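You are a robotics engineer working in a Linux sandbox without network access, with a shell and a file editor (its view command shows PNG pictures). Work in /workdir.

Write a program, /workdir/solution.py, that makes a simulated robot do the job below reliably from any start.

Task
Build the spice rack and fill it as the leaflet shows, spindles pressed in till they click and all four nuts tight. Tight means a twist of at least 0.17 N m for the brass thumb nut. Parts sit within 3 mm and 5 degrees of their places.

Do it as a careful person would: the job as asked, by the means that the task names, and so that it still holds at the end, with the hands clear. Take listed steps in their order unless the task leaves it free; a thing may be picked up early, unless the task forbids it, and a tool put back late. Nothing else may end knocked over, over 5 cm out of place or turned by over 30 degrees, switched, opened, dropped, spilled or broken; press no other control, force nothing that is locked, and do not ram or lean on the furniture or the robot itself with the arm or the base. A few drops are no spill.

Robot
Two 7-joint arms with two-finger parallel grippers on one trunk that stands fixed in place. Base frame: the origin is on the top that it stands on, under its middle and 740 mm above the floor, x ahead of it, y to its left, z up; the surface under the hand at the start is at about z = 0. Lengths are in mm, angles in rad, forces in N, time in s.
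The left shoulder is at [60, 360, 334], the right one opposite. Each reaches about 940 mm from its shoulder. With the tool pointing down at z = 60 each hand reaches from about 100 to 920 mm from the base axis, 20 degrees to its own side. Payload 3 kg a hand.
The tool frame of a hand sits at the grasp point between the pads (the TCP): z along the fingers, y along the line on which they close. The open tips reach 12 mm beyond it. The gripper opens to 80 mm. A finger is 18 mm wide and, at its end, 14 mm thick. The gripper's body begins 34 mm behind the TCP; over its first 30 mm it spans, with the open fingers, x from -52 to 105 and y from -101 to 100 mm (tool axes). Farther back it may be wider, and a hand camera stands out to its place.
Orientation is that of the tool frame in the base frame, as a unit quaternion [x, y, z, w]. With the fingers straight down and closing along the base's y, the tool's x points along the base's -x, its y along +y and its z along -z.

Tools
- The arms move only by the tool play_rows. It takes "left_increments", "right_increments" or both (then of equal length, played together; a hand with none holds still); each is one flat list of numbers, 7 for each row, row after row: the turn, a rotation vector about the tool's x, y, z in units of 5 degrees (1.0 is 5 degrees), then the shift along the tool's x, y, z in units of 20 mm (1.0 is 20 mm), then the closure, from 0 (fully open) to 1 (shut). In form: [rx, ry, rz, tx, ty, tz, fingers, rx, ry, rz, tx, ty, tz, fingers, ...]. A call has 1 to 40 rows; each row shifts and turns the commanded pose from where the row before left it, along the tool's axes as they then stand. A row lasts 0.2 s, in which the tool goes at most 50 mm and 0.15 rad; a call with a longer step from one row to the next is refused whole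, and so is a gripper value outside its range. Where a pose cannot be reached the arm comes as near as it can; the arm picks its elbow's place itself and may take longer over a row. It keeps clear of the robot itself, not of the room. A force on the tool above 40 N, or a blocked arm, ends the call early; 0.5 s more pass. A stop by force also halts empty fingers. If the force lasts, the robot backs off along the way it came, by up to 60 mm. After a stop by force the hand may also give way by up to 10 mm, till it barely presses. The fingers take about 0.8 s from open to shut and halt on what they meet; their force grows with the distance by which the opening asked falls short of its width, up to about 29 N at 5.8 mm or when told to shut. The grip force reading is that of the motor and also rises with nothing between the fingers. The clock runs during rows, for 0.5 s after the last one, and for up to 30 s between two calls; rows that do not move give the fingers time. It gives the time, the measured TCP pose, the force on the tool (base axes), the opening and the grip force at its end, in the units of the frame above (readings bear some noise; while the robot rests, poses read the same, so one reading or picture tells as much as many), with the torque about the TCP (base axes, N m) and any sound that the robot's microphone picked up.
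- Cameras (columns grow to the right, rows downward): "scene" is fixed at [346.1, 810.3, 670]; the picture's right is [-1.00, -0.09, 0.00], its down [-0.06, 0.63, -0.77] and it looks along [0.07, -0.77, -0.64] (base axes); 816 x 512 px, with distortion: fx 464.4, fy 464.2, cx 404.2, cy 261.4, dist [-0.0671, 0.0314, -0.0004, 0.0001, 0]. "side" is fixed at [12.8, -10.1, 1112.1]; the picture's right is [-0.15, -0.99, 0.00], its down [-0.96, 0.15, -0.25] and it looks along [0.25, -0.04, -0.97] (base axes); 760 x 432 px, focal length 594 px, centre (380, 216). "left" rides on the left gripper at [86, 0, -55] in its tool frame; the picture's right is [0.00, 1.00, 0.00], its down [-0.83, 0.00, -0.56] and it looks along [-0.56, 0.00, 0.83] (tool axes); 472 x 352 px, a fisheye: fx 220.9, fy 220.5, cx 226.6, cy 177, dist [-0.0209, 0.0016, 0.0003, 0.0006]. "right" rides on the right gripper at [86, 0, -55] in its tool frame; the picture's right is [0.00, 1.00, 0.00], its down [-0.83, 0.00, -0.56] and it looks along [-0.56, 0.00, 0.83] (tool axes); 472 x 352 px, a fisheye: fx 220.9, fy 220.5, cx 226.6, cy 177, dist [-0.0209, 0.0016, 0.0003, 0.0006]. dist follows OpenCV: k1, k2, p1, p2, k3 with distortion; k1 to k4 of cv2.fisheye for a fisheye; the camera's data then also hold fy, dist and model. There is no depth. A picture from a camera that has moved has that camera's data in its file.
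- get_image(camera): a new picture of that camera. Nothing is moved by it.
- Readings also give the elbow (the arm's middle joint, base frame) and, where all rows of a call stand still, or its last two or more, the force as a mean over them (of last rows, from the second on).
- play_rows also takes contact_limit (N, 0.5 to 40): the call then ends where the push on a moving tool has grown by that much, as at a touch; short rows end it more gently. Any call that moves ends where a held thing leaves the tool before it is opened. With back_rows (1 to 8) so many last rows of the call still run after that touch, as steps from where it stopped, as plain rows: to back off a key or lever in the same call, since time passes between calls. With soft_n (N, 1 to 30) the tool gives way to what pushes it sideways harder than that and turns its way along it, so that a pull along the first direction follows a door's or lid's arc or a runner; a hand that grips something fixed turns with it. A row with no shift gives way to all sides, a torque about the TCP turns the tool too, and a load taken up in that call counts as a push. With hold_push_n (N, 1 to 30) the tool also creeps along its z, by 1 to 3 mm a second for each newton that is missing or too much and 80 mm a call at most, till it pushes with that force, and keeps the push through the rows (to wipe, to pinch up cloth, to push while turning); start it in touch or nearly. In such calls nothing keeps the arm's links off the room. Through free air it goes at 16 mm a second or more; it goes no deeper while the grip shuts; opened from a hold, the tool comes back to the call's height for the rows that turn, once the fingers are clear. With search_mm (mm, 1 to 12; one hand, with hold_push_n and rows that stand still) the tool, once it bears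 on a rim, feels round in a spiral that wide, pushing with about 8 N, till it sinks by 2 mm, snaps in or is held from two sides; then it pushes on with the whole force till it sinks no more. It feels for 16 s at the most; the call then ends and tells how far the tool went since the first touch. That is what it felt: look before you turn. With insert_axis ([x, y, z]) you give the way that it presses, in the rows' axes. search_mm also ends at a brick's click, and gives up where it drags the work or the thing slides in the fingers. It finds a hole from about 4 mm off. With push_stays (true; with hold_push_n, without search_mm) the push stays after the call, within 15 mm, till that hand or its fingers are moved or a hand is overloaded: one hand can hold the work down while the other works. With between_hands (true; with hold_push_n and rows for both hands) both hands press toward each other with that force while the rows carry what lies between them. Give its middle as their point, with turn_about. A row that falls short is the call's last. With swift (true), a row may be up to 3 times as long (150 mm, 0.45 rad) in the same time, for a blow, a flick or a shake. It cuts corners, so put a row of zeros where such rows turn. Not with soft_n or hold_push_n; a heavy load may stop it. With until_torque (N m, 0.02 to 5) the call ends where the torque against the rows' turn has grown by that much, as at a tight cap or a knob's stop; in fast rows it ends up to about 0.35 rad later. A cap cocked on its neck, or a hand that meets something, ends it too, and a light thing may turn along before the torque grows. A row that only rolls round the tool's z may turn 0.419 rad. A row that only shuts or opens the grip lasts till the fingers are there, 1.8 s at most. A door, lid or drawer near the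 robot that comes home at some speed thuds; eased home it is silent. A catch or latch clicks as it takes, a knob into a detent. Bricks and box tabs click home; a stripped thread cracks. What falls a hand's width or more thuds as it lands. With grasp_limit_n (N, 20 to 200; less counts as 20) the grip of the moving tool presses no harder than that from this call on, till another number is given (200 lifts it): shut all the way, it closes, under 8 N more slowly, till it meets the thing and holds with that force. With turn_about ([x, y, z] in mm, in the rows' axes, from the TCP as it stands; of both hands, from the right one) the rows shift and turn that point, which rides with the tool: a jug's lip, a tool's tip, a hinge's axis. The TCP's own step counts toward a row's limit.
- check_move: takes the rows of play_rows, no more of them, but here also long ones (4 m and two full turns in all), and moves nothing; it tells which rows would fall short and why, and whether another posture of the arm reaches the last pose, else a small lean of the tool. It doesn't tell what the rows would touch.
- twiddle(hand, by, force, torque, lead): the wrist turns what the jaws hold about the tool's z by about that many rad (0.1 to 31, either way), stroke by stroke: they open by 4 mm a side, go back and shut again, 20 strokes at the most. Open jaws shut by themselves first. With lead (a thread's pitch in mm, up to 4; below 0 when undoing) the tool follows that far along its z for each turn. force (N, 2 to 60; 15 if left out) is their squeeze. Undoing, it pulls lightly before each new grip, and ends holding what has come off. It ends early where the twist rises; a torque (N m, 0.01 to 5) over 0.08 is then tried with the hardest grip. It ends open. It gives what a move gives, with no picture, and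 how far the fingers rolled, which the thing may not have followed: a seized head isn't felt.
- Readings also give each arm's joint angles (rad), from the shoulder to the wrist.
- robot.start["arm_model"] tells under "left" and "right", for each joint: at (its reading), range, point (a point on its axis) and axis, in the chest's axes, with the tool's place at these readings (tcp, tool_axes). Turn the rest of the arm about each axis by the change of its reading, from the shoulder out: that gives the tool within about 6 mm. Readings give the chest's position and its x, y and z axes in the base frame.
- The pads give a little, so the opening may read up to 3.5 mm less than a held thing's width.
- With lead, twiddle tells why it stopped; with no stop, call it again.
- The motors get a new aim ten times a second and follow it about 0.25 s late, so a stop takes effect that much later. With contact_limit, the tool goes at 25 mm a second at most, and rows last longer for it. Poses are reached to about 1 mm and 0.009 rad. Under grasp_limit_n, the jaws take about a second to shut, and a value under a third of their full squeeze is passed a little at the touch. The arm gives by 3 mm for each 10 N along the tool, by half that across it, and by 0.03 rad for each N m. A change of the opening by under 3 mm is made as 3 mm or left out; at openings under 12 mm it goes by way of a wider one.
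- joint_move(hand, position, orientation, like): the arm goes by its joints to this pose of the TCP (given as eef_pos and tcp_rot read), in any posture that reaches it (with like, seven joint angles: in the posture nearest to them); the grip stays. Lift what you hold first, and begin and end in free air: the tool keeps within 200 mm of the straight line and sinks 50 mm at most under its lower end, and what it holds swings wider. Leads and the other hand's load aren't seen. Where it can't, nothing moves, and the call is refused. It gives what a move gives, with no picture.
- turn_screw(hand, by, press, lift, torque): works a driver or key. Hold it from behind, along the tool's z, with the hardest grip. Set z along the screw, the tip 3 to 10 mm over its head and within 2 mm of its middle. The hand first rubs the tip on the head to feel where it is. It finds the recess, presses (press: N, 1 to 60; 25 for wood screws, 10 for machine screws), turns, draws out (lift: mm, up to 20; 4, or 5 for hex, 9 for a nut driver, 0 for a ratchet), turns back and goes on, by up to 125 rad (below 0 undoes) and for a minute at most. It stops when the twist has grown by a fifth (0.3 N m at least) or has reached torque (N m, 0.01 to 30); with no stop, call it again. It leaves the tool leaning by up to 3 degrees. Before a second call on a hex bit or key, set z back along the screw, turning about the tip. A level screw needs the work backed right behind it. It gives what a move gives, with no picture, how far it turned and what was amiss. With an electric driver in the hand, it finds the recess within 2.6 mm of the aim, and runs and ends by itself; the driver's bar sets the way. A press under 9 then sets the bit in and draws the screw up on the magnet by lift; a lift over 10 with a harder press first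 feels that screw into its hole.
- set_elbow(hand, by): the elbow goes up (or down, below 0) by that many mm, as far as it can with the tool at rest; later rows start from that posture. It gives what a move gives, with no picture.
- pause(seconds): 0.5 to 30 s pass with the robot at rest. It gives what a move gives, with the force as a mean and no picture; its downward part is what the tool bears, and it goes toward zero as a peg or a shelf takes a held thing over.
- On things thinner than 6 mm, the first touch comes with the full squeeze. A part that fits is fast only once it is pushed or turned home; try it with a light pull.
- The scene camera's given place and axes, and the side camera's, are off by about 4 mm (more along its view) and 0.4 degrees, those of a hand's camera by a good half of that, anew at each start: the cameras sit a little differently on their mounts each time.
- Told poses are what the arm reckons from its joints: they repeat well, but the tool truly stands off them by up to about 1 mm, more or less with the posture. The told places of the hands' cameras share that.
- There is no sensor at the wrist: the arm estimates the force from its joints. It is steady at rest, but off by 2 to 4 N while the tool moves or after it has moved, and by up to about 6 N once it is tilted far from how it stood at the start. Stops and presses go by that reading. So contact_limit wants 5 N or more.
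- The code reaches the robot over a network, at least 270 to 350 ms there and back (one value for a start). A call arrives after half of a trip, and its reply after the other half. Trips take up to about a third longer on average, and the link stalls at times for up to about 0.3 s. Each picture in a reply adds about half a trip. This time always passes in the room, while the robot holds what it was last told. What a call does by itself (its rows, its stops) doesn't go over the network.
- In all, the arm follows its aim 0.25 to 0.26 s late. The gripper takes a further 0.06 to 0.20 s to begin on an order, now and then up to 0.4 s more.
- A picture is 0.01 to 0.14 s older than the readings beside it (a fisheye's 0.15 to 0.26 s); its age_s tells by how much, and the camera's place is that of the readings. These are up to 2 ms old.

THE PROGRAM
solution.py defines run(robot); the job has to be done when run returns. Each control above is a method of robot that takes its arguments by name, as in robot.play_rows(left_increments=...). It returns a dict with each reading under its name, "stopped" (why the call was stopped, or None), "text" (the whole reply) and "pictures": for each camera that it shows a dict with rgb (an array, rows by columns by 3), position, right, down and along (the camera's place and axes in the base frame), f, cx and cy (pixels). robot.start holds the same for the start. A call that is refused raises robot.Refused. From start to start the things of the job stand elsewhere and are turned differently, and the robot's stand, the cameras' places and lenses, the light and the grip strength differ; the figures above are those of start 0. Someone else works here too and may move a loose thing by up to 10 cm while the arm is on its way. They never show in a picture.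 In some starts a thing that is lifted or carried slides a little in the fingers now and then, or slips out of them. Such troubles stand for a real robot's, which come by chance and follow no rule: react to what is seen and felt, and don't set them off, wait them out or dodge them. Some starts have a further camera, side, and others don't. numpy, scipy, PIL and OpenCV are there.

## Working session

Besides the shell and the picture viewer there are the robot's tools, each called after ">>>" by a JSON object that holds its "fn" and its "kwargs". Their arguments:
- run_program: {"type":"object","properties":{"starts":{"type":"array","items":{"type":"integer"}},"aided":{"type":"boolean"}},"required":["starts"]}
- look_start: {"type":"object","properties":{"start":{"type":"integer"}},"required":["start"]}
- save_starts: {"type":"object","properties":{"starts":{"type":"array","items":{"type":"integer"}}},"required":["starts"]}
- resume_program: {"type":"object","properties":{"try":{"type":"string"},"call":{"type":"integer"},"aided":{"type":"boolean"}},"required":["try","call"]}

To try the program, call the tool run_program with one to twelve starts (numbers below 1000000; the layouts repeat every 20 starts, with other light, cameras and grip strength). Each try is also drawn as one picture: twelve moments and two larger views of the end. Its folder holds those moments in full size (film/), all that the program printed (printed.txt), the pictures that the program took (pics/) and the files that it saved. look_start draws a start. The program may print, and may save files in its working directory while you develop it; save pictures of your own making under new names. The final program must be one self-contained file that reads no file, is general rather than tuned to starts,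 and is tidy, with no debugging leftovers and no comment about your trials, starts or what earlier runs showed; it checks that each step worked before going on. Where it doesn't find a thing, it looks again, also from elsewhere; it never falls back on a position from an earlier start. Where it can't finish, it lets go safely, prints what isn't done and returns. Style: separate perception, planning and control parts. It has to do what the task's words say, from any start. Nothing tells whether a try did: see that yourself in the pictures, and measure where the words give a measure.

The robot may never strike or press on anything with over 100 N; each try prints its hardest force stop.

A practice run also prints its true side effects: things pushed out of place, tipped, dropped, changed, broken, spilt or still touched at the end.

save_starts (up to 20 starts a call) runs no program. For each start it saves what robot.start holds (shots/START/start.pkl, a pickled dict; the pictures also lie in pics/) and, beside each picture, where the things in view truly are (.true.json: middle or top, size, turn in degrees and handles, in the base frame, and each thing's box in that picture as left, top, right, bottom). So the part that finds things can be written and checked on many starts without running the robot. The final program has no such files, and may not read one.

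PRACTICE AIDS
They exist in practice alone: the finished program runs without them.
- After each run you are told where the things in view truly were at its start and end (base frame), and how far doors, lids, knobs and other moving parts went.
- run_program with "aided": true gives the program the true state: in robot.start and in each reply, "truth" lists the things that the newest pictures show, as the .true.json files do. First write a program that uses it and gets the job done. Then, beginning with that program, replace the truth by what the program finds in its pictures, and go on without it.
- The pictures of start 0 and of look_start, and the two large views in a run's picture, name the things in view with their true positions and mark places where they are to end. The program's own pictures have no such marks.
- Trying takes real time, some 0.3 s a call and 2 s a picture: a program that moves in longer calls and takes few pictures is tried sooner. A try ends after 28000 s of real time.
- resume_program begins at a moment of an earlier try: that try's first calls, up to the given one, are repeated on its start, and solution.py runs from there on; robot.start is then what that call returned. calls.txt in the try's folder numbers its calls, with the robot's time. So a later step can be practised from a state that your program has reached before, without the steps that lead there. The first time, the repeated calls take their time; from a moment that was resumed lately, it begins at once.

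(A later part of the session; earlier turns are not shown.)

```bash
cd /workdir && cat src/d_kinematics.py src/e_planning.py
```

```text
# ======================================================================================================
# Planning: the arms' kinematics and bodies
# ======================================================================================================

WRIST_SWINGS = np.radians([0, 180, *np.outer([-1, 1], [4, 9, 16, 24, 34, 45, 58, 72, 90, 110, 130, 155]).ravel()])


def angle_about(axis, first, second):
    return np.arctan2((np.cross(first, second) * axis).sum(-1), (first * second).sum(-1))


def joint_angles(axes, tool):
    """The angle at each joint, from the axis before it to the one after it."""
    axes = np.broadcast_arrays(np.array([1.0, 0, 0]), *axes, tool[..., :3, 0])
    return np.stack([angle_about(axes[i], axes[i - 1], axes[i + 1]) for i in range(1, 8)], -1)


def row_of(start, end, count, radius):
    return [(*p, radius) for p in np.linspace(start, end, count)]


def hand_spheres(opening):
    """The hand in the tool frame: fingers, body, cable box, camera and flange."""
    spheres = []
    for side in (-1, 1):
        y = side * (opening / 2 + 7)
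        spheres += row_of((-3, y, 5), (-3, y, -11), 3, 7) + row_of((3, y, 5), (3, y, -11), 3, 7)
        spheres += [(0, y + side * 9, -25, 11)]
        spheres += row_of((side * 11, -91, -44), (side * 11, 91, -44), 15, 10.5)
        spheres += row_of((-40, side * 5, -52), (-40, side * 5, -66), 2, 14)
        spheres += [(0, side * 62, -122, 26)]
    spheres += row_of((0, -74, -76), (0, 74, -76), 7, 30)
    spheres += [(91, 0, -58, 22), (65, 0, -76, 10), (45, 0, -85, 10), (0, 0, -130, 46), (0, 0, -165, 46)]
    return np.array(spheres, float)


class Chain:
    """One arm's kinematics, for many postures at a time, and its links as spheres."""

    def __init__(self, model, chest):
        self.zero = np.array(model['at'], float)
        self.low, self.high = np.array(model['range'], float).T
        self.points = np.array(model['point'], float) + chest
        self.axes = unit(np.array(model['axis'], float))
        axes = Rotation.from_matrix(np.array(model['tool_axes'], float).T).as_matrix()
        self.tool = pose(np.array(model['tcp'], float) + chest, axes)
        self.shoulder, self.failed = self.points[0], []
        self.sense, self.roll_sense = self.axes[0, 2], np.sign(self.axes[6] @ self.tool[:3, 2])
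        self.cross = np.array([np.cross(np.eye(3), a) for a in self.axes])
        self.links, self.body = self._link_spheres()
        self._wrist_and_elbow()
        x, y, height = self.shoulder
        self.stand = [cylinder(72, (0, 140), x=x, y=y), cylinder(58, (140, height), x=x, y=y),
                      box((x - 154, x), (y - 80, y + 80), (0, 110)), box((x - 130, x + 20), (y - 95, y + 95), (0, 35))]

    def _link_spheres(self):
        p, a = self.points, self.axes
        along = self.tool[:3, 2]
        forearm = unit(np.sign(a[4] @ (p[4] - p[3])) * a[4])
        upper = unit(p[2] - p[1])
        parts = [(0, row_of(p[1] - 72 * a[1], p[1] + 72 * a[1], 3, 60)),
                 (1, row_of(p[1] + 90 * upper, p[1] + 250 * upper, 4, 60)),
                 (2, row_of(p[3] - 58 * a[3], p[3] + 58 * a[3], 3, 58)),
                 (3, row_of(p[4] - 310 * forearm, p[4] - 215 * forearm, 3, 60)),
                 (4, row_of(p[4] - 160 * forearm + 62 * a[5], p[4] - 55 * forearm + 85 * a[5], 3, 42)
                  + row_of(p[4], p[4] + 76 * a[5], 2, 54)),
                 (5, row_of(self.tool[:3, 3] - 205 * along, self.tool[:3, 3] - 250 * along, 2, 50))]
        return (np.concatenate([[link] * len(s) for link, s in parts]), np.concatenate([s for _, s in parts]))

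    def motions(self, postures):
        """For each posture, how each link has moved from the model's posture."""
        angles = (postures - self.zero)[:, :, None, None]
        steps = np.zeros(postures.shape + (4, 4))
        rotations = np.eye(3) + np.sin(angles) * self.cross + (1 - np.cos(angles)) * (self.cross @ self.cross)
        steps[..., :3, :3] = rotations
        steps[..., :3, 3] = self.points - np.einsum('njab,jb->nja', rotations, self.points)
        steps[..., 3, 3] = 1
        for joint in range(1, 7):
            steps[:, joint] = steps[:, joint - 1] @ steps[:, joint]
        return steps

    def forward(self, postures):
        return self.motions(np.atleast_2d(postures))[:, 6] @ self.tool

    def spheres(self, postures, hand):
        """Centres of the links' spheres and of the hand's, for each posture."""
        motions = self.motions(np.atleast_2d(postures))
        frames = motions[:, self.links]
        links = np.einsum('nsab,sb->nsa', frames[..., :3, :3], self.body[:, :3]) + frames[..., :3, 3]
        tools = motions[:, 6] @ self.tool
        return links, hand[:, :3] @ tools[:, :3, :3].transpose(0, 2, 1) + tools[:, None, :3, 3]

    def filled(self, posture, hand):
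        """The spheres (x, y, z, radius) of the links and of the hand in one posture."""
        return np.column_stack([np.concatenate(self.spheres(posture, hand), 1)[0], [*self.body[:, 3], *hand[:, 3]]])

    def solve(self, goals, seeds, rounds=30):
        """Postures near the seeds that put the tool at the goals, and which of them do."""
        postures = np.array(seeds, float)
        for _ in range(rounds + 1):
            motions = self.motions(postures)
            tools = motions[:, 6] @ self.tool
            miss = np.hstack([(goals[:, :3, 3] - tools[:, :3, 3]) / 300,
                              rotation_vector(goals[:, :3, :3] @ tools[:, :3, :3].transpose(0, 2, 1))])
            reached = np.abs(miss).max(1) < 1e-3
            if reached.all():
                break
            axes = np.einsum('njab,jb->nja', motions[..., :3, :3], self.axes)
            points = np.einsum('njab,jb->nja', motions[..., :3, :3], self.points) + motions[..., :3, 3]
            columns = np.concatenate([np.cross(axes, tools[:, None, :3, 3] - points) / 300, axes], 2)
            gram = columns.transpose(0, 2, 1) @ columns + 2e-3 * np.eye(6)
            step = (columns @ np.linalg.solve(gram, miss[..., None]))[..., 0]
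            step /= np.maximum(np.abs(step).max(1, keepdims=True) / 0.45, 1)
            postures = np.clip(postures + step, self.low + 0.04, self.high - 0.04)
        return postures, reached

    def _wrist_and_elbow(self):
        """The wrist's place in the tool frame, and a table of the arm's triangle over the elbow's angle."""
        p, a = self.points, self.axes
        wrist = p[4] + (p[5] - p[4]) @ a[4] * a[4]
        x, y, z = carry(inverse(self.tool), wrist)
        self.wrist_out, self.wrist_back = np.hypot(x, y), -z
        self.wrist_sense = np.sign(a[5] @ np.cross(self.tool[:3, 2], wrist - self.tool[:3, 3]))
        bends = Rotation.from_rotvec((self.zero[3] - np.linspace(3.1, 0.55, 80))[:, None] * a[3])
        spans = bends.apply(self.shoulder - p[3]) + p[3] - wrist
        self.triangle = (np.linalg.norm(spans, axis=1), angle_about(a[3], unit(spans), a[4]),
                         angle_about(a[3], unit(spans), bends.apply(a[2])))

    def postures_for(self, goals):
        """Closed-form postures for each goal, with the wrist set all round the tool; NaN where there is none."""
        along = goals[:, None, :3, 2]
        flange = goals[:, None, :3, 3] - self.wrist_back * along
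        side = unit(np.cross(along, self.shoulder - flange))
        out = np.cos(WRIST_SWINGS)[:, None] * np.cross(side, along) + np.sin(WRIST_SWINGS)[:, None] * side
        sixth = self.wrist_sense * np.cross(along, out)
        span = self.shoulder - flange - self.wrist_out * out
        lengths, *angles = self.triangle
        fore, upper = (np.interp(np.linalg.norm(span, axis=-1, keepdims=True), lengths, np.unwrap(angle), np.nan, np.nan)
                       for angle in angles)
        span = unit(span)
        across = np.cross(sixth, span)
        cosine = np.cos(fore) / (np.linalg.norm(across, axis=-1, keepdims=True) + 1e-9)
        sine = np.sqrt(np.where(np.abs(cosine) < 1, 1 - cosine ** 2, np.nan))
        found = []
        for branch in (1, -1):
            fifth = cosine * np.cross(unit(across), sixth) + branch * sine * unit(across)
            fourth = unit(np.cross(span, fifth)) * np.sign(np.sin(fore))
            third = np.cos(upper) * span + np.sin(upper) * np.cross(fourth, span)
            for flip in (1, -1):
                second = flip * unit(np.cross(self.axes[0], third))
                seventh = along * self.roll_sense
                found.append(joint_angles([self.axes[0], second, third, fourth, fifth, sixth, seventh], goals[:, None]))
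        postures = np.concatenate(found, 1) + self.zero - joint_angles(self.axes, self.tool)
        middle = (self.low + self.high) / 2
        return (postures - middle + np.pi) % (2 * np.pi) - np.pi + middle

    def slack(self, postures):
        return np.minimum(postures - self.low, self.high - postures)


# ======================================================================================================
# Planning: free space, postures and routes
# ======================================================================================================

POLE = [cylinder(52, (0, 70)), box((-130, 76), 60, (0, 140)),
        cylinder(26, (0, 1000)).moved(shift(z=120) @ turn(y=-0.23))]
WALL = box((725, 900), 4000, (-100, 2000))
FROM_ITSELF = {'link': 14.0, 'hand': 32.0, 'camera': 21.0, 'finger': 6.0}
FROM_POLE, FROM_OTHER_ARM, FROM_OTHER_COLUMN, TCP_FROM_COLUMNS = 6.0, 52.0, 42.0, 130.0


def gap_to_solids(centres, radii, solids):
    """The least gap between any solid and the spheres of each row."""
    gaps = np.full(len(centres), 200.0)
    low, high = centres.min((0, 1)), centres.max((0, 1))
    for solid in solids:
        middle = solid.frame[:3, 3]
        if np.linalg.norm(middle - np.clip(middle, low, high)) - np.linalg.norm(solid.half) < 60 + np.max(radii):
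            gaps = np.minimum(gaps, (solid.distance(centres) - radii).min(1))
    return gaps


def gap_to_spheres(centres, radii, others, other_radii):
    squares = ((centres ** 2).sum(-1)[:, :, None] + (others ** 2).sum(-1)[:, None]
               - 2 * centres @ others.transpose(0, 2, 1))
    return (np.sqrt(np.maximum(squares, 0)) - radii[:, None] - other_radii).min((1, 2))


def shortfall(value, least, ample):
    """Nothing for an ample value, rising to 1 at the least allowed, infinite below that."""
    return np.where(value < least, np.inf, np.clip((ample - value) / (ample - least), 0, 1) ** 2)


def joint_strain(chain, postures):
    """How near postures are to the joints' limits or to one that failed, and how far from a plain elbow-up one.

    Rows pull a wrist that is turned over back towards the plain posture, so such postures are the last resort.
    """
    strain = (shortfall(chain.slack(postures).min(-1), 0.06, 0.3) + shortfall(postures[..., 3], 0.62, 1.0)
              + 0.3 * np.abs(postures[..., [2, 4]]).sum(-1) + 4 * ramp(np.abs(postures[..., 4]), 1.3, 2.0))
    for failed in chain.failed:
        strain = strain + 1.5 * np.exp(-(posture_distance(postures, failed) / 0.45) ** 2)
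    return np.where(np.isnan(strain), np.inf, strain)


def posture_distance(first, second):
    return np.linalg.norm((first - second) * (1, 1, 0.8, 0.8, 0.5, 0.5, 0.2), axis=-1)


class Space:
    """What one arm has to keep clear of: things, the table, itself and the other arm."""

    def __init__(self, chain, other, things, other_spheres=None):
        self.chain, self.things, self.other = chain, list(things), other_spheres
        self.stands = chain.stand + other.stand
        self.column = [other.stand[1], cylinder(60, (274, 400), x=other.shoulder[0], y=other.shoulder[1])]
        self.axes = [Solid(stand[1].frame, stand[1].half * (0, 0, 1), True) for stand in (chain.stand, other.stand)]

    def hand_gaps(self, tools, hand):
        """Gap from the hand's body and fingers to the things, for tool poses alone."""
        centres = hand[:, :3] @ tools[:, :3, :3].transpose(0, 2, 1) + tools[:, None, :3, 3]
        body = hand[:, 2] < -30
        above = (centres[:, body, 2] - hand[body, 3]).min(1)
        return np.minimum(gap_to_solids(centres, hand[:, 3], self.things), above)

    def gaps(self, postures, hand):
        """Gaps of the hand to the room and of the links to the room, and the room to spare within the robot itself."""
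        chain = self.chain
        links, tool = chain.spheres(postures, hand)
        radii, far = chain.body[:, 3], chain.links >= 2
        of_hand = np.minimum(gap_to_solids(tool, hand[:, 3], self.things + [WALL]), (tool[..., 2] - hand[:, 3]).min(1))
        of_links = np.minimum(gap_to_solids(links[:, far], radii[far], self.things + [WALL]),
                              (links[..., 2] - radii).min(1))
        centres, order = np.concatenate([links, tool], 1), np.append(chain.links, np.full(len(hand), 6))
        margins = np.append(np.full(len(radii), FROM_ITSELF['link']),
                            np.select([hand[:, 2] > -30, hand[:, 0] > 40], [FROM_ITSELF['finger'], FROM_ITSELF['camera']],
                                      FROM_ITSELF['hand']))
        radii = np.append(radii, hand[:, 3])
        inner, far, outer = order <= 1, order >= 2, order >= 4
        spare = [gap_to_solids(centres[:, far], (radii + margins)[far], self.stands),
                 gap_to_solids(centres[:, far], radii[far] + FROM_POLE, POLE),
                 gap_to_solids(centres[:, far], radii[far] + FROM_OTHER_COLUMN, self.column),
                 gap_to_solids(chain.forward(postures)[:, None, :3, 3], TCP_FROM_COLUMNS, self.axes),
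                 gap_to_spheres(centres[:, outer], (radii + margins)[outer], centres[:, inner], radii[inner])]
        if self.other is not None:
            spare.append(gap_to_spheres(centres, radii + FROM_OTHER_ARM, self.other[None, :, :3], self.other[:, 3]))
        return of_hand, of_links, np.min(spare, 0)

    def strain(self, postures, hand):
        """How awkward each posture is; infinite where it cannot be used."""
        _, of_links, spare = self.gaps(postures, hand)
        return shortfall(of_links, 10, 40) + 2.5 * shortfall(spare, 0, 35) + joint_strain(self.chain, postures)

    def reach(self, strokes, hand):
        """For each stroke (tool poses that follow each other), the easiest postures and their strain."""
        strokes = np.asarray(strokes)
        choices = self.chain.postures_for(strokes[:, 0])
        least = joint_strain(self.chain, choices)
        order = np.argsort(least, 1)
        best = np.zeros(strokes.shape[:2] + (7,))
        strains = np.full(len(strokes), np.inf)
        for ranks in (order[:, :1], order[:, 1:5], order[:, 5:24]):
            which, column = np.nonzero(np.take_along_axis(least, ranks, 1) < strains[:, None] - 0.1)
            postures = choices[which, ranks[which, column]][:, None]
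            strain = np.zeros(len(which))
            for index in range(strokes.shape[1]):
                if not len(which):
                    break
                solved, good = self.chain.solve(strokes[which, index], postures[:, -1], 10)
                good &= np.abs(solved - postures[:, -1]).max(1) < 1.0
                strain = np.maximum(strain, self.strain(solved, hand))
                good &= strain < strains[which]
                postures = np.concatenate([postures, solved[:, None]], 1)[good]
                which, strain = which[good], strain[good]
            for row, found, value in zip(which, postures, strain):
                if value < strains[row]:
                    best[row], strains[row] = found[1:], value
        return best, strains

    def route(self, start, goal, hand, margins, random):
        """Postures that lead from the start to the goal by straight joint moves, or None.

        Away from the two ends the route keeps the margins, which stand for the three kinds of gaps.
        """
        ends = np.array([start, goal])
        at_ends = np.array(self.gaps(ends, hand)).T
        lean = max(np.arccos(-self.chain.forward(ends)[:, 2, 2].clip(-1, 1)).max() + 0.25, 0.9)

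        def clear(postures):
            away = np.abs(postures[:, None] - ends).max(2)[:, :, None]
            needed = np.minimum((at_ends - 3 + np.multiply(margins, 2) * away).min(1), margins)
            upright = self.chain.forward(postures)[:, 2, 2] < -np.cos(lean)
            return (np.array(self.gaps(postures, hand)).T >= needed).all(1) & upright

        def free(first, second):
            return clear(np.linspace(first, second, int(np.abs(second - first).max() / 0.04) + 2)).all()

        if free(start, goal):
            return [goal]
        stops = self._stops(ends, random)
        nodes = np.concatenate([ends, stops[clear(stops)]])
        lengths = posture_distance(nodes[:, None], nodes) + 0.3
        known = set()
        for _ in range(250):
            before = dijkstra(np.where(np.isfinite(lengths), lengths, 0), indices=1, return_predecessors=True)[1]
            path = [0]
            while path[-1] > 1 or len(path) == 1:
                path.append(before[path[-1]])
            if path[-1] < 0:
                return None
            for edge in zip(path, path[1:]):
                if edge not in known and not free(nodes[edge[0]], nodes[edge[1]]):
                    lengths[edge] = lengths[edge[::-1]] = np.inf
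                    break
                known.add(edge)
            else:
                return list(nodes[path[1:]])
        return None

    def _stops(self, ends, random):
        """Postures to pass through: above both ends, above the way between them, and round about."""
        chain = self.chain
        shares = np.concatenate([np.repeat([0, 1], 14), random.uniform(0, 1, 24)])[:, None]
        postures = ends[0] + shares * (ends[1] - ends[0])
        goals = chain.forward(postures)
        goals[:, 2, 3] += np.resize([40, 80, 130, 200, 260], len(goals))
        loose = np.arange(len(goals)) % 14 >= 4
        goals[loose, :2, 3] += random.normal(0, 80, (loose.sum(), 2))
        raised = chain.solve(goals, postures)[0]
        choices = chain.postures_for(goals)
        easy = np.nan_to_num(choices[np.arange(len(goals)), joint_strain(chain, choices).argmin(1)])
        scattered = raised + random.normal(0, 0.25, raised.shape)
        return np.clip(np.concatenate([raised, easy[::2], scattered[::2]]), chain.low + 0.1, chain.high - 0.1)


def resting_postures(chain):
    """High, folded postures in which an arm is out of the other's way."""
    outward = np.sign(chain.shoulder[1]) * chain.sense
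    return np.array([[outward * bearing, -0.45, 0, 1.75, 0, 1.6, -0.8] for bearing in (0.6, 0.0, 1.1, 1.6, 2.2, -0.5)])
```

```bash
cd /workdir && sed -n 1,330p src/f_grasps.py
```

```text
# ======================================================================================================
# Planning: grasps and transfers
# ======================================================================================================

DOWN = turn(y=np.pi)
CEILING = 108.0
TABLE_HALF_WIDTH = 420.0
TILTS = (0.0, 0.12, 0.24, 0.36, 0.48, 0.62, 0.76, 0.9, 1.1, 1.3, 1.5)


def raised(frame, height):
    return shift(z=height) @ frame


def tips_below(tilt):
    """How far the fingertips reach below the TCP of a hand that tilts about the line on which its jaws close."""
    return 12 * np.cos(tilt) + 9 * np.abs(np.sin(tilt))


def height_span(solids):
    heights = [solid.frame[2, 3] + side * solid.extent[2] for solid in solids for side in (1, -1)]
    return min(heights), max(heights)


def spins(count):
    return [turn(z=2 * np.pi * i / count) for i in range(count)]


def flips(height):
    return spins(2) + [spin @ shift(z=height) @ turn(x=np.pi) for spin in spins(2)]


def lying_grasps(radius, height, lower_height):
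    """Grasps that take a round part where it lies: most of them can stand it up, the others only move it."""
    choices = [(height, tilt, 2 + abs(tilt - 0.8)) for tilt in TILTS[5:]] + [(lower_height, tilt, 3.5) for tilt in (1.57, 1.95, 2.3)]
    grasps = []
    for z, tilt, cost in choices:
        offset = max(1.5 + tips_below(np.pi / 2 - tilt) - radius, 0)
        grasps += [(side * offset, z + offset / np.tan(tilt), side * tilt, cost) for side in (1, -1)]
    return grasps


class Hold:
    """How a kind of part is held: the TCP's height on it, the jaws' reading, and the freedom that is left.

    `turns` are the motions that leave the part as it is, and `offsets` maps places along the part to how
    unwelcome they are. The hand may tilt about the line on which its jaws close. `further` lists grasps
    of last resort, each as offset, height, tilt and cost. Jaws that come down askew by one of the `skews`
    swing the part into line as they close. All of it refers to the part in the stance.
    """

    def __init__(self, height, width, turns, offsets, most_tilt, yaws=(0.0,), skews=(0.0,), spare=18.0, further=(),
                 stance=np.eye(4)):
        self.width, self.wide, self.loose, self.turns = width, width + spare, width + min(spare - 5, 22), np.array(turns)
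        tilts = sorted({sign * tilt for tilt in TILTS for sign in (1, -1) if tilt <= most_tilt})
        choices = [(x, max(height, 1.5 + tips_below(t)), t, cost + 2.5 * abs(t)) for x, cost in offsets.items() for t in tilts]
        choices = list(itertools.product(choices + list(further), yaws, skews))
        self.costs = np.array([cost + abs(skew) for (*_, cost), _, skew in choices])
        self.approaches, self.grasps = (
            inverse(stance) @ [on_table(x, 0, yaw + share * skew, z) @ DOWN @ turn(y=t) for (x, z, t, _), yaw, skew in choices]
            for share in (1, 0))


ACROSS = (np.pi / 2, -np.pi / 2)
NUT_BY_THE_TIPS = [(4, 16, 0.9, 3.5), (4, 18.5, 0.95, 4), (3, 21.2, 1.0, 4.5), (6, 21.2, 1.0, 5.5)]
NUT_BY_ITS_FOOT = [(-2.5, 0.5, 0.8 - np.pi, 3)]
RAIL_HOLD = Hold(13.5, 19.3, spins(2), {0: 0, -25: 0.5, 25: 0.5, -50: 1.2, 50: 1.2, -85: 3.0, 85: 3.0, -110: 5.0, 110: 5.0}, 0.9)
HOLDS = {
    'shelf': Hold(24.5, 12.5, spins(1), {0: 0}, 0.24, yaws=ACROSS, spare=27),
    'back board': Hold(50, 8.6, flips(60), {-28: 0, 0: 0.4, 28: 0.6, -55: 0.6, 55: 1.0, -85: 2.0, 85: 2.0}, 1.1),
    'spindle': Hold(54, 12.8, spins(24), {0: 0}, 0.9, further=lying_grasps(6.5, 48, 24)),
    'end board': Hold(44, 21.6, flips(50), {0: 0, -16: 0.5, 16: 0.5, -37: 3.0, 37: 3.0}, 1.3),
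    'grooved rail': RAIL_HOLD,
    'bored rail': RAIL_HOLD,
    'nut': Hold(NUT_HEIGHT, 20.6, spins(24), {0: 0}, 0.9, further=lying_grasps(10.5, 8, 7) + NUT_BY_THE_TIPS + NUT_BY_ITS_FOOT),
    **{jar: Hold(85, 43.5, spins(24), {0: 0}, 0.48, further=lying_grasps(22, 85, 25)) for jar in JARS},
}
FLAT_HOLDS = {
    'back board': Hold(13.5, 59.6, flips(60), {0: 0, -20: 0.5, 20: 0.5}, 0.9, stance=STANCES['back board'][FLAT]),
    'end board': Hold(16.5, 49.6, flips(50), {-28: 0, 28: 0, 0: 1.0}, 0.9, stance=STANCES['end board'][FLAT]),
}
SKEW_HOLD = Hold(44, 21.6, flips(50), {0: 3, -25: 3.5, 25: 3.5}, 0.76, skews=(0.4, -0.4, 0.75, -0.75), spare=42)
LYING_HOLDS = {
    'spindle': [Hold(6.5, 51, spins(2), {0: 3}, 0.62, yaws=ACROSS, spare=28.5, stance=STANCES['spindle'][ON_END]),
                Hold(6.5, 12.8, spins(2), {0: 3, -20: 3.5, 20: 3.5}, 0.62, yaws=(0, np.pi), skews=(0.35, -0.35, 0.7, -0.7),
                     spare=32, stance=STANCES['spindle'][ON_END])],
    'back board': [Hold(13.5, 59.6, flips(60), {-50: 3, 50: 3, -75: 4, 75: 4, -100: 5, 100: 5}, 0.76, stance=STANCES['back board'][FLAT])],
    'end board': [Hold(16.5, 49.6, flips(50), {0: 3, -35: 3.5, 35: 3.5}, 0.76, skews=(0, 0.4, -0.4), spare=30,
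                       stance=STANCES['end board'][FLAT])],
    'nut': [Hold(10.5, 16.6, spins(2), {0: 3}, 0.76, yaws=ACROSS, stance=STANCES['nut'][ON_END])],
    **{jar: [Hold(30, 43.5, spins(2), {0: 3, -30: 3.5, 30: 3.5}, 0.76, yaws=(0, np.pi), skews=(0, 0.3, -0.3, 0.6, -0.6),
                  spare=36, stance=STANCES[jar][ON_END])] for jar in JARS},
}
UNSTEADY = ('back board', 'spindle')


def hold_for(thing):
    return FLAT_HOLDS[thing.kind] if thing.kind in BOARDS and thing.stance == FLAT else HOLDS[thing.kind]


def rough_holds(thing):
    """Holds that only serve to get a thing out of a tight place."""
    if thing.stance == UPRIGHT:
        return [SKEW_HOLD] if thing.kind == 'end board' else []
    return LYING_HOLDS.get(thing.kind, [])


class Seat:
    """Where a kind of part belongs on the shelf.

    `entry` tells how far above that it meets what it goes into, and `resting` how far above that it
    comes to rest before it is pressed or turned home.
    """

    def __init__(self, kind, place, entry, resting=0.0):
        self.kind, self.place, self.entry, self.resting = kind, place, entry, resting


def seats_of(jar_order):
    """The leaflet's steps, in their order."""
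    return [Seat('back board', shift(0, STUD_Y, 12), 6),
            *(Seat('spindle', shift(x, -STUD_Y, 8), 10, 1.5) for x in SPINDLE_X),
            *(Seat('end board', on_table(x, 0, np.pi / 2, SHELF_TOP), 71) for x in (STUD_X, -STUD_X)),
            Seat('grooved rail', shift(0, STUD_Y, 68), 21), Seat('bored rail', shift(0, -STUD_Y, 68), 21),
            *(Seat('nut', shift(x * STUD_X, y * STUD_Y, 78), 11, 6) for x, y in ((1, 1), (-1, -1), (1, -1), (-1, 1))),
            *(Seat(f'{colour} jar', shift(x, 0, 10), 8) for colour, x in zip(jar_order, POCKET_X))]


class Stop:
    """One end of a transfer: the part's pose, and the arm's postures above it and at it."""

    def __init__(self, cost, frame=None, postures=None):
        self.cost, self.frame, self.postures = cost, frame, postures


def stops_at(space, frames, grasps, opening, lifts, near=None):
    """For each grasp, the easiest way down to a part that may stand in any of the poses; the first lift is preferred."""
    hand = hand_spheres(opening)
    tools = frames @ grasps[:, None]
    tilts = np.arccos(np.clip(-tools[..., 2, 2], -1, 1))
    costs = 6 * shortfall(tools[..., 2, 3] - tips_below(tilts), -1, 1.4) + 2 * ramp(tilts, 0.9, 1.5)
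    costs[(np.abs(tools[..., 2, 1]) > 0.1) | (tilts > 1.55)] = np.inf
    sound = np.isfinite(costs)
    if sound.any():
        costs[sound] += 2 * shortfall(space.hand_gaps(tools[sound], hand), 1.4, 8)
    postures, strains = np.zeros(costs.shape + (2, 7)), np.full(costs.shape, np.inf)
    for lift, extra in zip(lifts, (0.0, 1.0)):
        wanted = np.isfinite(costs) & (strains.min(1, keepdims=True) > 2 * extra)
        if wanted.any():
            found, strain = space.reach(np.stack([raised(tools[wanted], lift), tools[wanted]], 1), hand)
            better = strain + extra < strains[wanted]
            postures[wanted] = np.where(better[:, None, None], found, postures[wanted])
            strains[wanted] = np.minimum(strain + extra, strains[wanted])
    costs += strains
    order = costs if near is None else costs + 0.25 * posture_distance(postures[:, :, 0], near)
    return [Stop(costs[i, j], frames[j], postures[i, j]) for i, j in enumerate(order.argmin(1))]


class Transfer:
    """One arm takes a thing by one of a hold's grasps to a goal: its seat, or for the time being a spot on the table."""

    def __init__(self, arm, thing, hold, index, start, end, goal, seat):
        self.arm, self.thing, self.hold, self.start, self.end, self.goal, self.seat = arm, thing, hold, start, end, goal, seat
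        self.approach, self.grasp, self.cost = hold.approaches[index], hold.grasps[index], hold.costs[index] + start.cost + end.cost


def bother_of_moving(thing):
    return 0.8 + thing.shape[0].half[0] / 70


def can_twirl(grasp):
    return tilt_of(DOWN @ grasp) < 0.11


def cheapest(options):
    options = [option for option in options if option is not None and np.isfinite(option.cost)]
    return min(options, key=lambda option: option.cost, default=None)


class Planner:
    """Chooses arms, grasps and places to put things by, from what is believed about the table."""

    def __init__(self, arms, bench):
        self.arms, self.bench = arms, bench

    def space(self, arm, *without, alone=False):
        return Space(arm.chain, arm.other.chain, self.bench.solids(*without), None if alone else arm.other.body())

    def stops(self, arm, thing, hold, frame, grasps, opening, seat=None, without=(), near=None):
        """The ways down to a thing, if it stood at the frame."""
        space = self.space(arm, thing, *without, alone=True)
        solids = [solid.moved(frame) for solid in thing.shape]
        space.things += solids[thing.kind == 'shelf':]
        bottom, top = height_span(solids)
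        least_lift = max(seat.entry + 14 if seat else 0, (top - bottom) / 2 + 25 if top > 93 and not seat else 0, 36)
        full_lift = CEILING - bottom
        found = stops_at(space, frame @ hold.turns, grasps, opening, (max(full_lift, least_lift), least_lift), near)
        if seat and seat.kind == 'nut':
            for stop, grasp in zip(found, grasps):
                stop.cost += self._twirling(space, stop, grasp) if np.isfinite(stop.cost) else 0
        return found

    @staticmethod
    def _twirling(space, stop, grasp):
        """The strain of turning the hand all round over a stud; a hand that leans has to come again for that."""
        if not can_twirl(grasp):
            return 4.0 if tilt_of(DOWN @ grasp) > 0.55 else np.inf
        postures = np.tile(stop.postures[1], (16, 1))
        postures[:, 6] = np.linspace(space.chain.low[6], space.chain.high[6], 16)
        of_hand, _, spare = space.gaps(postures, hand_spheres(36))
        return float(shortfall(of_hand.min(), 1.0, 1.5) + 2.5 * shortfall(spare.min(), 6, 40))

    def transfer(self, things, goal, seat=None, without=(), hold=None):
        """The easiest way for one arm to bring one of the things straight to the goal."""
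        hold, best = hold or hold_for(things[0]), None
        on_stud = seat and seat.kind == 'nut' and things[0].seat is seat
        for low, high in ((-1, 0.0),) if on_stud else ((-1, 0.65), (0.65, 1.7), (1.7, np.inf)):
            chosen = np.flatnonzero((hold.costs > low) & (hold.costs <= high))
            for arm in self.arms:
                if not len(chosen) or best and best.cost < low + 0.6:
                    continue
                ends = self.stops(arm, things[0], hold, goal, hold.grasps[chosen], hold.loose, seat, without)
                usable = [(i, end) for i, end in zip(chosen, ends) if hold.costs[i] + end.cost < (best.cost if best else np.inf)]
                for thing in things if usable else ():
                    approaches = hold.approaches[[i for i, _ in usable]]
                    starts = self.stops(arm, thing, hold, thing.frame, approaches, hold.wide, thing.seat, without)
                    best = cheapest([best] + [Transfer(arm, thing, hold, i, start, end, goal, seat)
                                              for (i, end), start in zip(usable, starts)])
        return best

    def _table_poses(self, thing, bearing):
        """Footings for a thing on the table before the robot, the spheres that it fills there, and how unhandy each is.

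        A toppled part is best laid with its top towards a shoulder, and with room there for a leaning hand.
        """
        top = bearing[:3, 2] * (1, 1, 0)
        spheres = thing.bulk.moved(bearing).spheres(25)
        if not is_upright(bearing):
            yaws = np.arange(-4, 4) * np.pi / 4
            spheres = np.vstack([spheres, [(*(85 * top + side * np.cross(top, (0, 0, 70)))[:2], 85, 18) for side in (-1, 0, 1)]])
        else:
            yaws = [0.0] if thing.shape[0].is_round else yaw_of(thing.frame) + np.arange(-6, 6) * np.pi / 12
        frames = np.array([on_table(x, y, yaw) for yaw in yaws for x in range(160, 560, 20) for y in range(-400, 401, 20)])
        centres = spheres[:, :3] @ frames[:, :3, :3].transpose(0, 2, 1) + frames[:, None, :3, 3]
        ways = np.array([arm.chain.shoulder[:2] - frames[:, :2, 3] for arm in self.arms])
        reach = np.linalg.norm(ways, axis=-1)
        costs = ((np.maximum(330 - reach, 0) + np.maximum(reach - 640, 0)).sum(0) / 100
                 + np.linalg.norm(frames[:, :2, 3] - (330, 0), axis=1) / 700
                 - 0.8 * ((unit(ways) * (frames[:, :2, :3] @ top)).sum(-1) * ramp(reach, 300, 450)).max(0))
        kept = (np.abs(centres[..., 1]) + spheres[:, 3]).max(1) < TABLE_HALF_WIDTH
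        return frames[kept], (centres[kept], spheres[:, 3]), costs[kept]

    @staticmethod
    def _best_apart(frames, costs, count):
        best = []
        while len(best) < count and np.isfinite(costs.min()):
            best.append(frames[costs.argmin()])
            alike = frames[:, :2, 0] @ best[-1][:2, 0] > 0.8
            costs[alike & (np.linalg.norm(frames[:, :2, 3] - best[-1][:2, 3], axis=1) < 70)] = np.inf
        return best

    def free_spots(self, thing, bearing, count, shun=()):
        """Poses for a thing with a bearing on the open table, the roomiest and handiest first."""
        frames, spheres, costs = self._table_poses(thing, bearing)
        costs += 2 * shortfall(gap_to_solids(*spheres, self.bench.solids(thing) + self.bench.fixed + list(shun)), 22, 110)
        return [frame @ bearing for frame in self._best_apart(frames, costs, count)]

    def spots_for_load(self, arm, stance=None):
        """Where an arm can set down what it holds, the easiest first.

        Unless a stance is asked for, a spindle is best laid down and all else stood up.
        """
        thing = arm.load
        spots = [] if arm.taken_from is None else [(4.0, arm.taken_from)]
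        for index, bearing in enumerate(STANCES[thing.kind]):
            unwelcome = 3.0 * ((index == UPRIGHT) == (thing.kind == 'spindle') if stance is None else index != stance)
            spots += [(unwelcome + 0.15 * rank, spot) for rank, spot in enumerate(self.free_spots(thing, bearing, 12))]
        costs = [cost + self.stops(arm, thing, arm.hold, spot, inverse(thing.place)[None], arm.hold.loose)[0].cost
                 for cost, spot in spots]
        return [spots[i][1] for i in np.argsort(costs) if np.isfinite(costs[i])]

    def has_room(self, thing, frame):
        spheres = thing.bulk.moved(frame).spheres(25)
        return gap_to_solids(spheres[None, :, :3], spheres[:, 3], self.bench.solids(thing) + self.bench.fixed)[0] > 5

    def sites(self, count):
        """Poses for the shelf that leave a hand room to turn over each stud, even if parts have to make way."""
        bench = self.bench
        frames, spheres, costs = self._table_poses(bench.shelf, np.eye(4))
        studs = np.array([(x, y, 130) for x in (-STUD_X, STUD_X) for y in (-STUD_Y, STUD_Y)])
        studs = studs @ frames[:, :3, :3].transpose(0, 2, 1) + frames[:, None, :3, 3]
        costs += (2 * shortfall(gap_to_solids(studs, 145.0, bench.fixed + bench.leaflet.solids()), 0, 70)
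                  + shortfall(gap_to_solids(*spheres, bench.solids(bench.shelf, *bench.loose())), 25, 90))
        for thing in bench.loose():
            costs += bother_of_moving(thing) * (1 - 0.9 * ramp(gap_to_solids(*spheres, thing.solids()), 22, 23))
        return self._best_apart(frames, costs, count)

    def in_the_way(self, site):
        """The loose parts that stand on a site for the shelf."""
        spheres = self.bench.shelf.shape[0].moved(site).spheres(25)
        return [thing for thing in self.bench.loose() if gap_to_solids(spheres[None, :, :3], spheres[:, 3], thing.solids()) < 17]

    def aside(self, thing, shun=(), bearing=None, holds=None):
        """A transfer of a loose thing to a free spot, with the bearing that it has unless another is given."""
        spots, options = self.free_spots(thing, thing.bearing if bearing is None else bearing, 6, shun), []
        for hold in [hold_for(thing), *rough_holds(thing)] if holds is None else holds:
            for spot in spots:
                options.append(self.transfer([thing], spot, hold=hold))
                if options[-1] and options[-1].end.cost < 1.5:
                    break
            if any(option and option.cost < 5 for option in options):
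                break
        return cheapest(options)

    def eased(self, transfer, things):
        """The transfer, unless it is hard to begin and a rough hold gets one of the things into the open more easily."""
        if transfer and transfer.start.cost < 3:
            return transfer
        return cheapest([transfer] + [self.aside(thing, holds=rough_holds(thing)) for thing in things])

    def relay(self, things, goal, seat, bound):
        """A first leg to a free spot from where the thing can be brought to the goal, if both cost less than the bound."""
        best, (count, easy) = None, (6, 1.5) if things[0].stance == UPRIGHT else (25, 2.5)
        for spot in self.free_spots(things[0], things[0].bearing, count):
            second = self.transfer([Thing(things[0].kind, spot)], goal, seat, things)
            first = second and second.cost < bound - 1.5 and self.transfer(things, spot)
            if first and first.cost + second.cost + 1.5 < bound:
                best, bound = first, first.cost + second.cost + 1.5
```

```bash
cd /workdir && sed -n 331,570p src/f_grasps.py; cat src/g_control.py
```

```text
                if max(second.start.cost, first.end.cost) < easy:
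                    break
        return best

    def clearing(self, things, goals, seat=None, shun=()):
        """A transfer that takes a loose thing out of the way, so that one of the things gets to one of the goals."""
        places = [thing.frame for thing in things] + goals[:1]
        distances = {other: min(other.solids()[0].distance(place[:3, 3]) for place in places) for other in self.bench.loose()}
        ways = [(goals[0], seat, None)] + [(goal, None, hold) for goal in goals[1:] for hold in [None, *rough_holds(things[0])]]
        for other in sorted(distances, key=distances.get):
            if other not in things and distances[other] < 240:
                if any(self.transfer(things, goal, its_seat, [other], hold) for goal, its_seat, hold in ways):
                    radius = max(distances[other] + 50, 130)
                    best = self.aside(other, [*shun, *(cylinder(radius, (0, 50), None, *place[:2, 3]) for place in places)])
                    if best:
                        return best
        return None

    def righting(self, thing, seat):
        """A transfer that gets a toppled part a step nearer to its seat.

        A flat board is first stood on its end. A nut that is upside down is let go on its rim, and falls on its side.
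        """
        bearing = np.eye(4)
        if thing.support:
            return self.aside(thing)
        if thing.kind in BOARDS and thing.stance == FLAT:
            bearing = STANCES[thing.kind][ON_END]
        elif thing.stance == UPSIDE_DOWN:
            bearing = NUT_ON_ITS_RIM
        if is_upright(bearing) and thing.kind in ('nut', *UNSTEADY):
            goals = [self.bench.shelf.frame @ seat.place]
            direct = self.transfer([thing], goals[0], seat)
        else:
            goals, seat = self.free_spots(thing, bearing, 2), None
            direct = self.aside(thing, bearing=bearing, holds=[hold_for(thing)])
        if not goals or direct and max(direct.start.cost, direct.end.cost) < 3:
            return direct
        return (self.eased(self.relay([thing], goals[0], seat, direct.cost if direct else np.inf) or direct, [thing])
                or self.clearing([thing], goals[:1] + self.free_spots(thing, thing.bearing, 2), seat))

    def next_transfer(self, seat):
        """What to do next so that the seat gets its part.

        What lies on the shelf has to go first, even if the back board has to come out again for that.
        """
        board, = self.bench.of('back board')
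        for thing in self.bench.things:
            if thing.support is self.bench.shelf and thing.stance != UPRIGHT:
                return self.aside(thing) or (self.aside(board) if board.support is thing.support else None)
        things = [thing for thing in self.bench.of(seat.kind) if not thing.fitted and not thing.missing]
        things = [thing for thing in things if thing.support is self.bench.shelf] or things
        for thing in [thing for thing in things if thing.stance != UPRIGHT]:
            things.remove(thing)
            transfer = self.righting(thing, seat)
            if transfer:
                return transfer
        if not things:
            return None
        goal = self.bench.shelf.frame @ seat.place
        direct = self.transfer(things, goal, seat)
        if direct and direct.cost < 3 or things[0].seat is seat or seat.kind in UNSTEADY:
            return direct or self.clearing(things, [goal], seat)
        return (self.eased(self.relay(things, goal, seat, direct.cost if direct else np.inf) or direct, things)
                or self.clearing(things, [goal] + self.free_spots(things[0], np.eye(4), 2), seat))

    def effort(self, seat, frame):
        """How hard a seat would be to work at on a shelf at the frame, with no loose part in the way."""
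        shelf, things, hold = self.bench.shelf, self.bench.of(seat.kind), HOLDS[seat.kind]
        without = self.bench.loose() + [thing for thing in self.bench.things if thing.seat is seat]
        place, shelf.place = shelf.place, frame
        if seat.kind in UNSTEADY:
            transfer = self.transfer(things, frame @ seat.place, seat, without)
            cost = transfer.cost if transfer else np.inf
        else:
            easy = hold.costs < 0.7
            cost = min(stop.cost + extra for arm in self.arms for extra, stop in zip(hold.costs[easy], self.stops(
                arm, Thing(seat.kind), hold, frame @ seat.place, hold.grasps[easy], hold.loose, seat, without)))
        shelf.place = place
        return cost

    def hardship(self, frame, seats, bound):
        """How hard the rack would be to build on a shelf at the frame; infinite once that passes the bound."""
        total = 0.0
        for seat in seats[11:7:-1] + seats[5::-1]:
            total += max(self.effort(seat, frame) - 1.5, 0)
            if total >= bound:
                return np.inf
        return total

    def hardest_nuts_first(self, seats):
        """The seats in an order that allows for the rack's wandering while the nuts are turned."""
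        nuts = sorted((seat for seat in seats if seat.kind == 'nut'), key=lambda seat: self.effort(seat, self.bench.shelf.frame))
        return [nuts.pop() if seat.kind == 'nut' else seat for seat in seats]

    def slide(self, seats):
        """A hold on a rail and a step to slide the rack by, if the nut that is due is hard to turn where it stands."""
        shelf = self.bench.shelf
        effort = self.effort(seats[0], shelf.frame) if seats[0].kind == 'nut' else 0
        if effort < 4:
            return None
        steps = [shift(*spin[:2, 0] * length) for length in (30, 60) for spin in spins(8)]
        steps = [step for step in steps if self.has_room(shelf, step @ shelf.frame)
                 and self.effort(seats[0], step @ shelf.frame) < effort - 2]
        transfer = cheapest(self.transfer([rail], rail.frame) for rail in self.bench.things if 'rail' in rail.kind)
        if not steps or not transfer:
            return None
        return transfer, min(steps, key=lambda step: sum(min(self.effort(seat, step @ shelf.frame), 10) for seat in seats))

    def better_site(self, seats):
        """Where the shelf has to go for the hands to get at it, or None if it may stay."""
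        shelf, best = self.bench.shelf, None
        bound = self.hardship(shelf.frame, seats, np.inf) - 4
        note(f'hardship {bound + 4:.1f}', 2)
        for site in self.sites(8) if bound > 0 else ():
            bother = sum(map(bother_of_moving, self.in_the_way(site)))
            if bother < bound and self.transfer([shelf], site, without=self.bench.loose()):
                hardship = bother + self.hardship(site, seats, bound - bother)
                note(f'  site {np.round(site[:2, 3])} {np.degrees(yaw_of(site)):.0f} {bother:.1f} {hardship:.1f}', 3)
                if hardship < bound:
                    best, bound = site, hardship - 1
        return best

    def towards_site(self, site):
        """What to do next so that the shelf gets to the site."""
        shelf = self.bench.shelf
        shun = [shelf.shape[0].grown(15).moved(site)]
        for thing in self.in_the_way(site):
            return self.aside(thing, shun) or self.clearing([thing], self.free_spots(thing, thing.bearing, 2, shun), shun=shun)
        return self.transfer([shelf], site) or self.clearing([shelf], [site], shun=shun)

    def hemmed_in(self, seats):
        """A transfer that takes a part away from where the growing rack would shut it in."""
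        bench = self.bench
        loose = bench.loose()
        for thing in loose:
            if bench.shelf.solids()[0].distance(thing.frame[:3, 3]) < 140:
                hold = hold_for(thing)
                rack = [Thing(seat.kind, seat.place, bench.shelf) for seat in seats[:[s.kind for s in seats].index(thing.kind)]]
                bench.things += rack
                later = min(stop.cost + extra for arm in self.arms for extra, stop in zip(
                    hold.costs, self.stops(arm, thing, hold, thing.frame, hold.grasps, hold.wide, None, loose)))
                del bench.things[-len(rack):]
                if later > 3.5:
                    best = self.aside(thing)
                    if best and best.cost < later - 1:
                        return best
        return None


# ======================================================================================================
# Planning: travel and places to look from
# ======================================================================================================

UNSEEN = [box((-100, 800), 2000, (0, 130)), box((440, 800), 2000, (0, 270))]
LOOKOUTS = [(170, 50), (400, 90), (400, 330), (350, 560), (130, 650)]
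FURTHER_LOOKOUTS = [(280, -40), (470, 200), (280, 220), (300, 430), (480, 470), (240, 660), (0, 620)]
LOOKOUT_HEIGHT = 420.0


class Navigator:
    """Finds routes for the arms, and postures from which to look."""

    def __init__(self, bench):
        self.bench, self.random = bench, np.random.default_rng(0)

    def space(self, arm):
        unseen = UNSEEN if self.bench.leaflet.missing else []
        return Space(arm.chain, arm.other.chain, self.bench.solids() + unseen, arm.other.body())

    def route(self, arm, goal):
        """Keeps above the height of all parts and well clear of everything, as far as there is a way to."""
        high, hand = self.space(arm), arm.hand()
        lowest = (arm.chain.spheres([arm.posture, goal], hand)[1][..., 2] - hand[:, 3]).min()
        if lowest > CEILING - 18:
            high.things.append(box((-200, 800), 2000, (0, CEILING - 25)))
        for space, margins in ((high, (25, 30, 15)), (self.space(arm), (20, 25, 8)), (self.space(arm), (12, 16, 2))):
            route = space.route(arm.posture, goal, hand, margins, self.random)
            if route:
                return route
        return None

    def ways_aside(self, arm, postures, hand):
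        """Postures for the other arm that leave room for these, the best first; none if there is room."""
        def room(spheres):
            return min(gap_to_spheres(*spheres_of, spheres[None, :, :3], spheres[:, 3]).min(), 130)

        other = arm.other
        spheres_of = np.concatenate(arm.chain.spheres(postures, hand), 1), np.append(arm.chain.body[:, 3], hand[:, 3])
        rests = resting_postures(other.chain)
        rooms = np.array([room(other.chain.filled(rest, other.hand())) for rest in rests])
        if other.tool[2, 3] > 380 and room(other.body()) > rooms.max() - 8:
            return []
        return rests[np.argsort(4 * np.arange(len(rests)) - rooms)]

    def lookouts(self):
        """Two rounds of spots to look from; the second differs each time."""
        return LOOKOUTS, FURTHER_LOOKOUTS + self.random.uniform(-35, 35, np.shape(FURTHER_LOOKOUTS))

    def lookout(self, arm, x, y):
        """A posture that has the camera look straight down from high above a spot, or None."""
        heading = np.arctan2(y - arm.chain.shoulder[1], x - arm.chain.shoulder[0])
        turns = np.array([0, 0.8, -0.8])
        tools = [[on_table(x, y, heading + np.pi / 2 + angle, LOOKOUT_HEIGHT) @ turn(x=np.pi) @ inverse(arm.lens.seat)]
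                 for angle in turns]
        postures, strains = self.space(arm).reach(tools, arm.hand())
        best = (strains + np.abs(turns)).argmin()
        return postures[best, 0] if np.isfinite(strains[best]) else None

    def _ease(self, space, postures, hand):
        return space.strain(postures, hand) + 2 * shortfall(space.gaps(postures, hand)[0], 10, 20)

    def round_of(self, arm, frame):
        """Four postures above a thing that differ only by the wrist's turn."""
        space, hand, chain = self.space(arm), arm.hand(), arm.chain
        space.other = None
        heading = np.arctan2(*(frame[:2, 3] - chain.shoulder[:2])[::-1])
        choices = np.array(list(itertools.product((0, 70, -70), (0, 70, -70), (0, 0.3, -0.3, 0.55))))
        tools = [[on_table(*frame[:2, 3], heading, 160 + 60 * abs(tilt)) @ shift(x, y) @ DOWN @ turn(y=tilt)] for x, y, tilt in choices]
        postures, strains = space.reach(tools, hand)
        rounds = np.repeat(postures, 4, 1)
        rounds[..., 6] = (chain.low[6] + chain.high[6]) / 2 + np.array([-2.2, -0.75, 0.75, 2.2])
        costs = strains + self._ease(space, rounds.reshape(-1, 7), hand).reshape(-1, 4).max(1) + np.abs(choices) @ (0.01, 0.01, 2)
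        return rounds[costs.argmin()] if np.isfinite(costs.min()) else []

    def side_view(self, arm, posture, target):
        """A posture near the given one from which the camera sees a point from another side, or None."""
        space, chain = self.space(arm), arm.chain
        choices = np.array(list(itertools.product((1.57, -1.57, 1.05, -1.05, 2.1, -2.1), (0, 60))))
        tools = np.array([raised(chain.forward(posture)[0], height) @ turn(z=angle) for angle, height in choices])
        seeds = posture + np.outer(choices[:, 0], np.eye(7)[6]) * chain.roll_sense
        postures, reached = chain.solve(tools, np.clip(seeds, chain.low, chain.high))
        eyes = (tools @ arm.lens.seat)[:, :3, 3]
        hidden = [nearest_hit(eye, unit(target - eye)[None], space.things)[0] < np.linalg.norm(target - eye) - 30 for eye in eyes]
        costs = (self._ease(space, postures, arm.hand()) + np.abs(np.abs(choices[:, 0]) - 1.57) + choices[:, 1] / 200
                 + 0.15 * posture_distance(postures, arm.posture) + 1.5 * np.array(hidden) + np.where(reached, 0, np.inf))
        return postures[costs.argmin()] if np.isfinite(costs.min()) else None


# ======================================================================================================
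# Control
# ======================================================================================================

class Setback(Exception):
    """A step did not work; it may be tried again after a new look. `weight` tells how many attempts that uses up."""
    weight = 1.0


class Refusal(Setback):
    """The robot would not make a move, or not all of it."""


class Arm:
    """One arm: its readings, its moves and its camera."""

    def __init__(self, robot, name, readings):
        self.robot, self.name, self.readings = robot, name, readings
        model = robot.start['arm_model'][name]
        self.chain = Chain(model, np.array(robot.start['chest position'], float))
        self.lens = Lens(robot.start['pictures'][name], self.tool)
        self.aim = self.tool
        self.closure = 0.0
        self.other, self.sounds = None, []
        self.load, self.hold, self.taken_from = None, None, None

    def reading(self, name):
        return np.array(self.readings[f'{self.name}_{name}'], float)

    @property
    def tool(self):
        return pose(self.reading('eef_pos'), Rotation.from_quat(self.reading('tcp_rot')).as_matrix())

    @property
    def posture(self):
        return self.reading('joint angles')

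    @property
    def opening(self):
        return float(self.reading('opening'))

    def hand(self):
        """The hand and what it holds, as spheres in the tool frame."""
        return np.concatenate([hand_spheres(self.opening)] + [solid.spheres() for solid in self.held()])

    def held(self):
        return self.load.solids() if self.load else []

    def body(self):
        return self.chain.filled(self.posture, self.hand())

    def call(self, control, **arguments):
        try:
            reply = getattr(self.robot, control)(**arguments)
        except self.robot.Refused as refusal:
            raise Refusal(f'{control} was refused: {refusal}')
        self.readings.update(reply)
        self.sounds.append(str(reply.get('heard') or ''))
        return reply

    def heard_click(self):
        return any('snap' in sound or 'click' in sound for sound in self.sounds)

    def play(self, poses, **options):
        """Leads the tool through the poses, one row each; tells whether a touch that the options ask for ended that."""
        for first in range(0, len(poses), 40):
            rows = []
            for goal in poses[first:first + 40]:
                step = inverse(self.aim) @ goal
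                rows += [*rotation_vector(step[:3, :3]) / np.radians(5), *step[:3, 3] / 20, self.closure]
                self.aim = goal
            reply = self.call('play_rows', **{f'{self.name}_increments': [float(v) for v in rows]}, **options)
            distance, angle = apart(self.aim, self.tool)
            fell_short = 'out of reach' in reply['text'] and (distance > 2.5 or angle > 0.03)
            if reply['stopped'] or fell_short:
                self.aim = self.tool
                if options and reply['stopped'] and not any(word in reply['stopped'] for word in ('held thing', 'blocked')):
                    return True
                raise self._failure(reply)
        return False

    def line(self, goal, step=30.0, **options):
        """Moves the tool straight to a pose, by at most `step` in each row; tells what `play` tells."""
        start = self.aim
        spin = rotation_vector(start[:3, :3].T @ goal[:3, :3])
        count = int(max(apart(start, goal)[0] / step, np.linalg.norm(spin) / 0.12)) + 1
        shares = np.arange(1, count + 1) / count
        return self.play([pose(start[:3, 3] + s * (goal[:3, 3] - start[:3, 3]), (start @ turn(*s * spin))[:3, :3])
                          for s in shares], **options)

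    def follow(self, postures):
        """Goes by the joints through the postures, in legs that keep the tool near their chords.

        A leg that cannot be finished is gone back along, so that the arm is not left in a tight place.
        """
        for goal in postures:
            start = self.posture
            path = self.chain.forward(np.linspace(start, goal, 9))[:, :3, 3]
            bow = np.linalg.norm(path - np.linspace(path[0], path[-1], 9), axis=1).max()
            legs = np.linspace(start, goal, int(max(np.sqrt(bow / 45), np.abs(goal - start)[:6].max() / 1.6)) + 2)
            for before, posture in zip(legs, legs[1:]):
                try:
                    self._swing(posture)
                except Setback:
                    self.chain.failed.append(self.posture)
                    with suppress(Setback):
                        self._swing(before)
                    raise

    def _swing(self, posture):
        """Makes a joint move, or the same way by rows if that is refused."""
        tool, reply = self.chain.forward(posture)[0], {'stopped': None}
        try:
            reply = self.call('joint_move', hand=self.name, position=tool[:3, 3].tolist(), like=posture.tolist(),
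                              orientation=Rotation.from_matrix(tool[:3, :3]).as_quat().tolist())
            self.aim = tool
        except Refusal:
            way = self.chain.forward(np.linspace(self.posture, posture, 60))
            pace = max(apart(*pair)[0] / 25 + apart(*pair)[1] / 0.12 for pair in zip(way, way[1:]))
            with suppress(Refusal):
                self.play(way[::-max(int(1 / max(pace, 0.01)), 1)][::-1])
        distance, angle = apart(tool, self.tool)
        if reply['stopped'] or distance > 8 or angle > 0.08:
            self.aim = self.tool
            raise self._failure(reply)

    def _failure(self, reply):
        if reply['stopped']:
            return Setback(f'the {self.name} arm did not get there: {reply["stopped"]}')
        return Refusal(f'a pose was out of reach of the {self.name} arm')

    def open_to(self, width):
        self.closure = float(np.clip(1 - width / 80, 0, 1))
        self.play([self.aim])

    def look(self):
        picture = self.call('get_image', camera=self.name)['pictures'][self.name]
        own = self.body()[:(self.chain.links <= 3).sum()]
        return View(picture, self.lens, self.tool, self.opening, np.concatenate([own, self.other.body()]), self.held())

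    def feel_in(self, push, radius):
        """Feels round in a spiral for the hole that the held thing rests beside."""
        self.play([self.aim] * 2, hold_push_n=push, search_mm=radius, insert_axis=(-self.aim[2, :3]).tolist())
        self.aim = self.tool

    def quarter_roll(self):
        """Turns the hand about its own axis, the way that the wrist has more room."""
        way = np.sign(self.chain.low[6] + self.chain.high[6] - 2 * self.posture[6]) * self.chain.roll_sense
        self.line(self.aim @ turn(z=way * np.pi / 2))

    def twiddle(self, by, torque, **options):
        """Turns what stands between the jaws; tells why that was stopped, if it was, and how far the fingers rolled."""
        reply = self.call('twiddle', hand=self.name, by=by, torque=torque, **options)
        self.aim, self.closure = self.tool, 1 - self.opening / 80
        return reply['stopped'] or '', abs(float(reply.get('fingers rolled') or 0))
```

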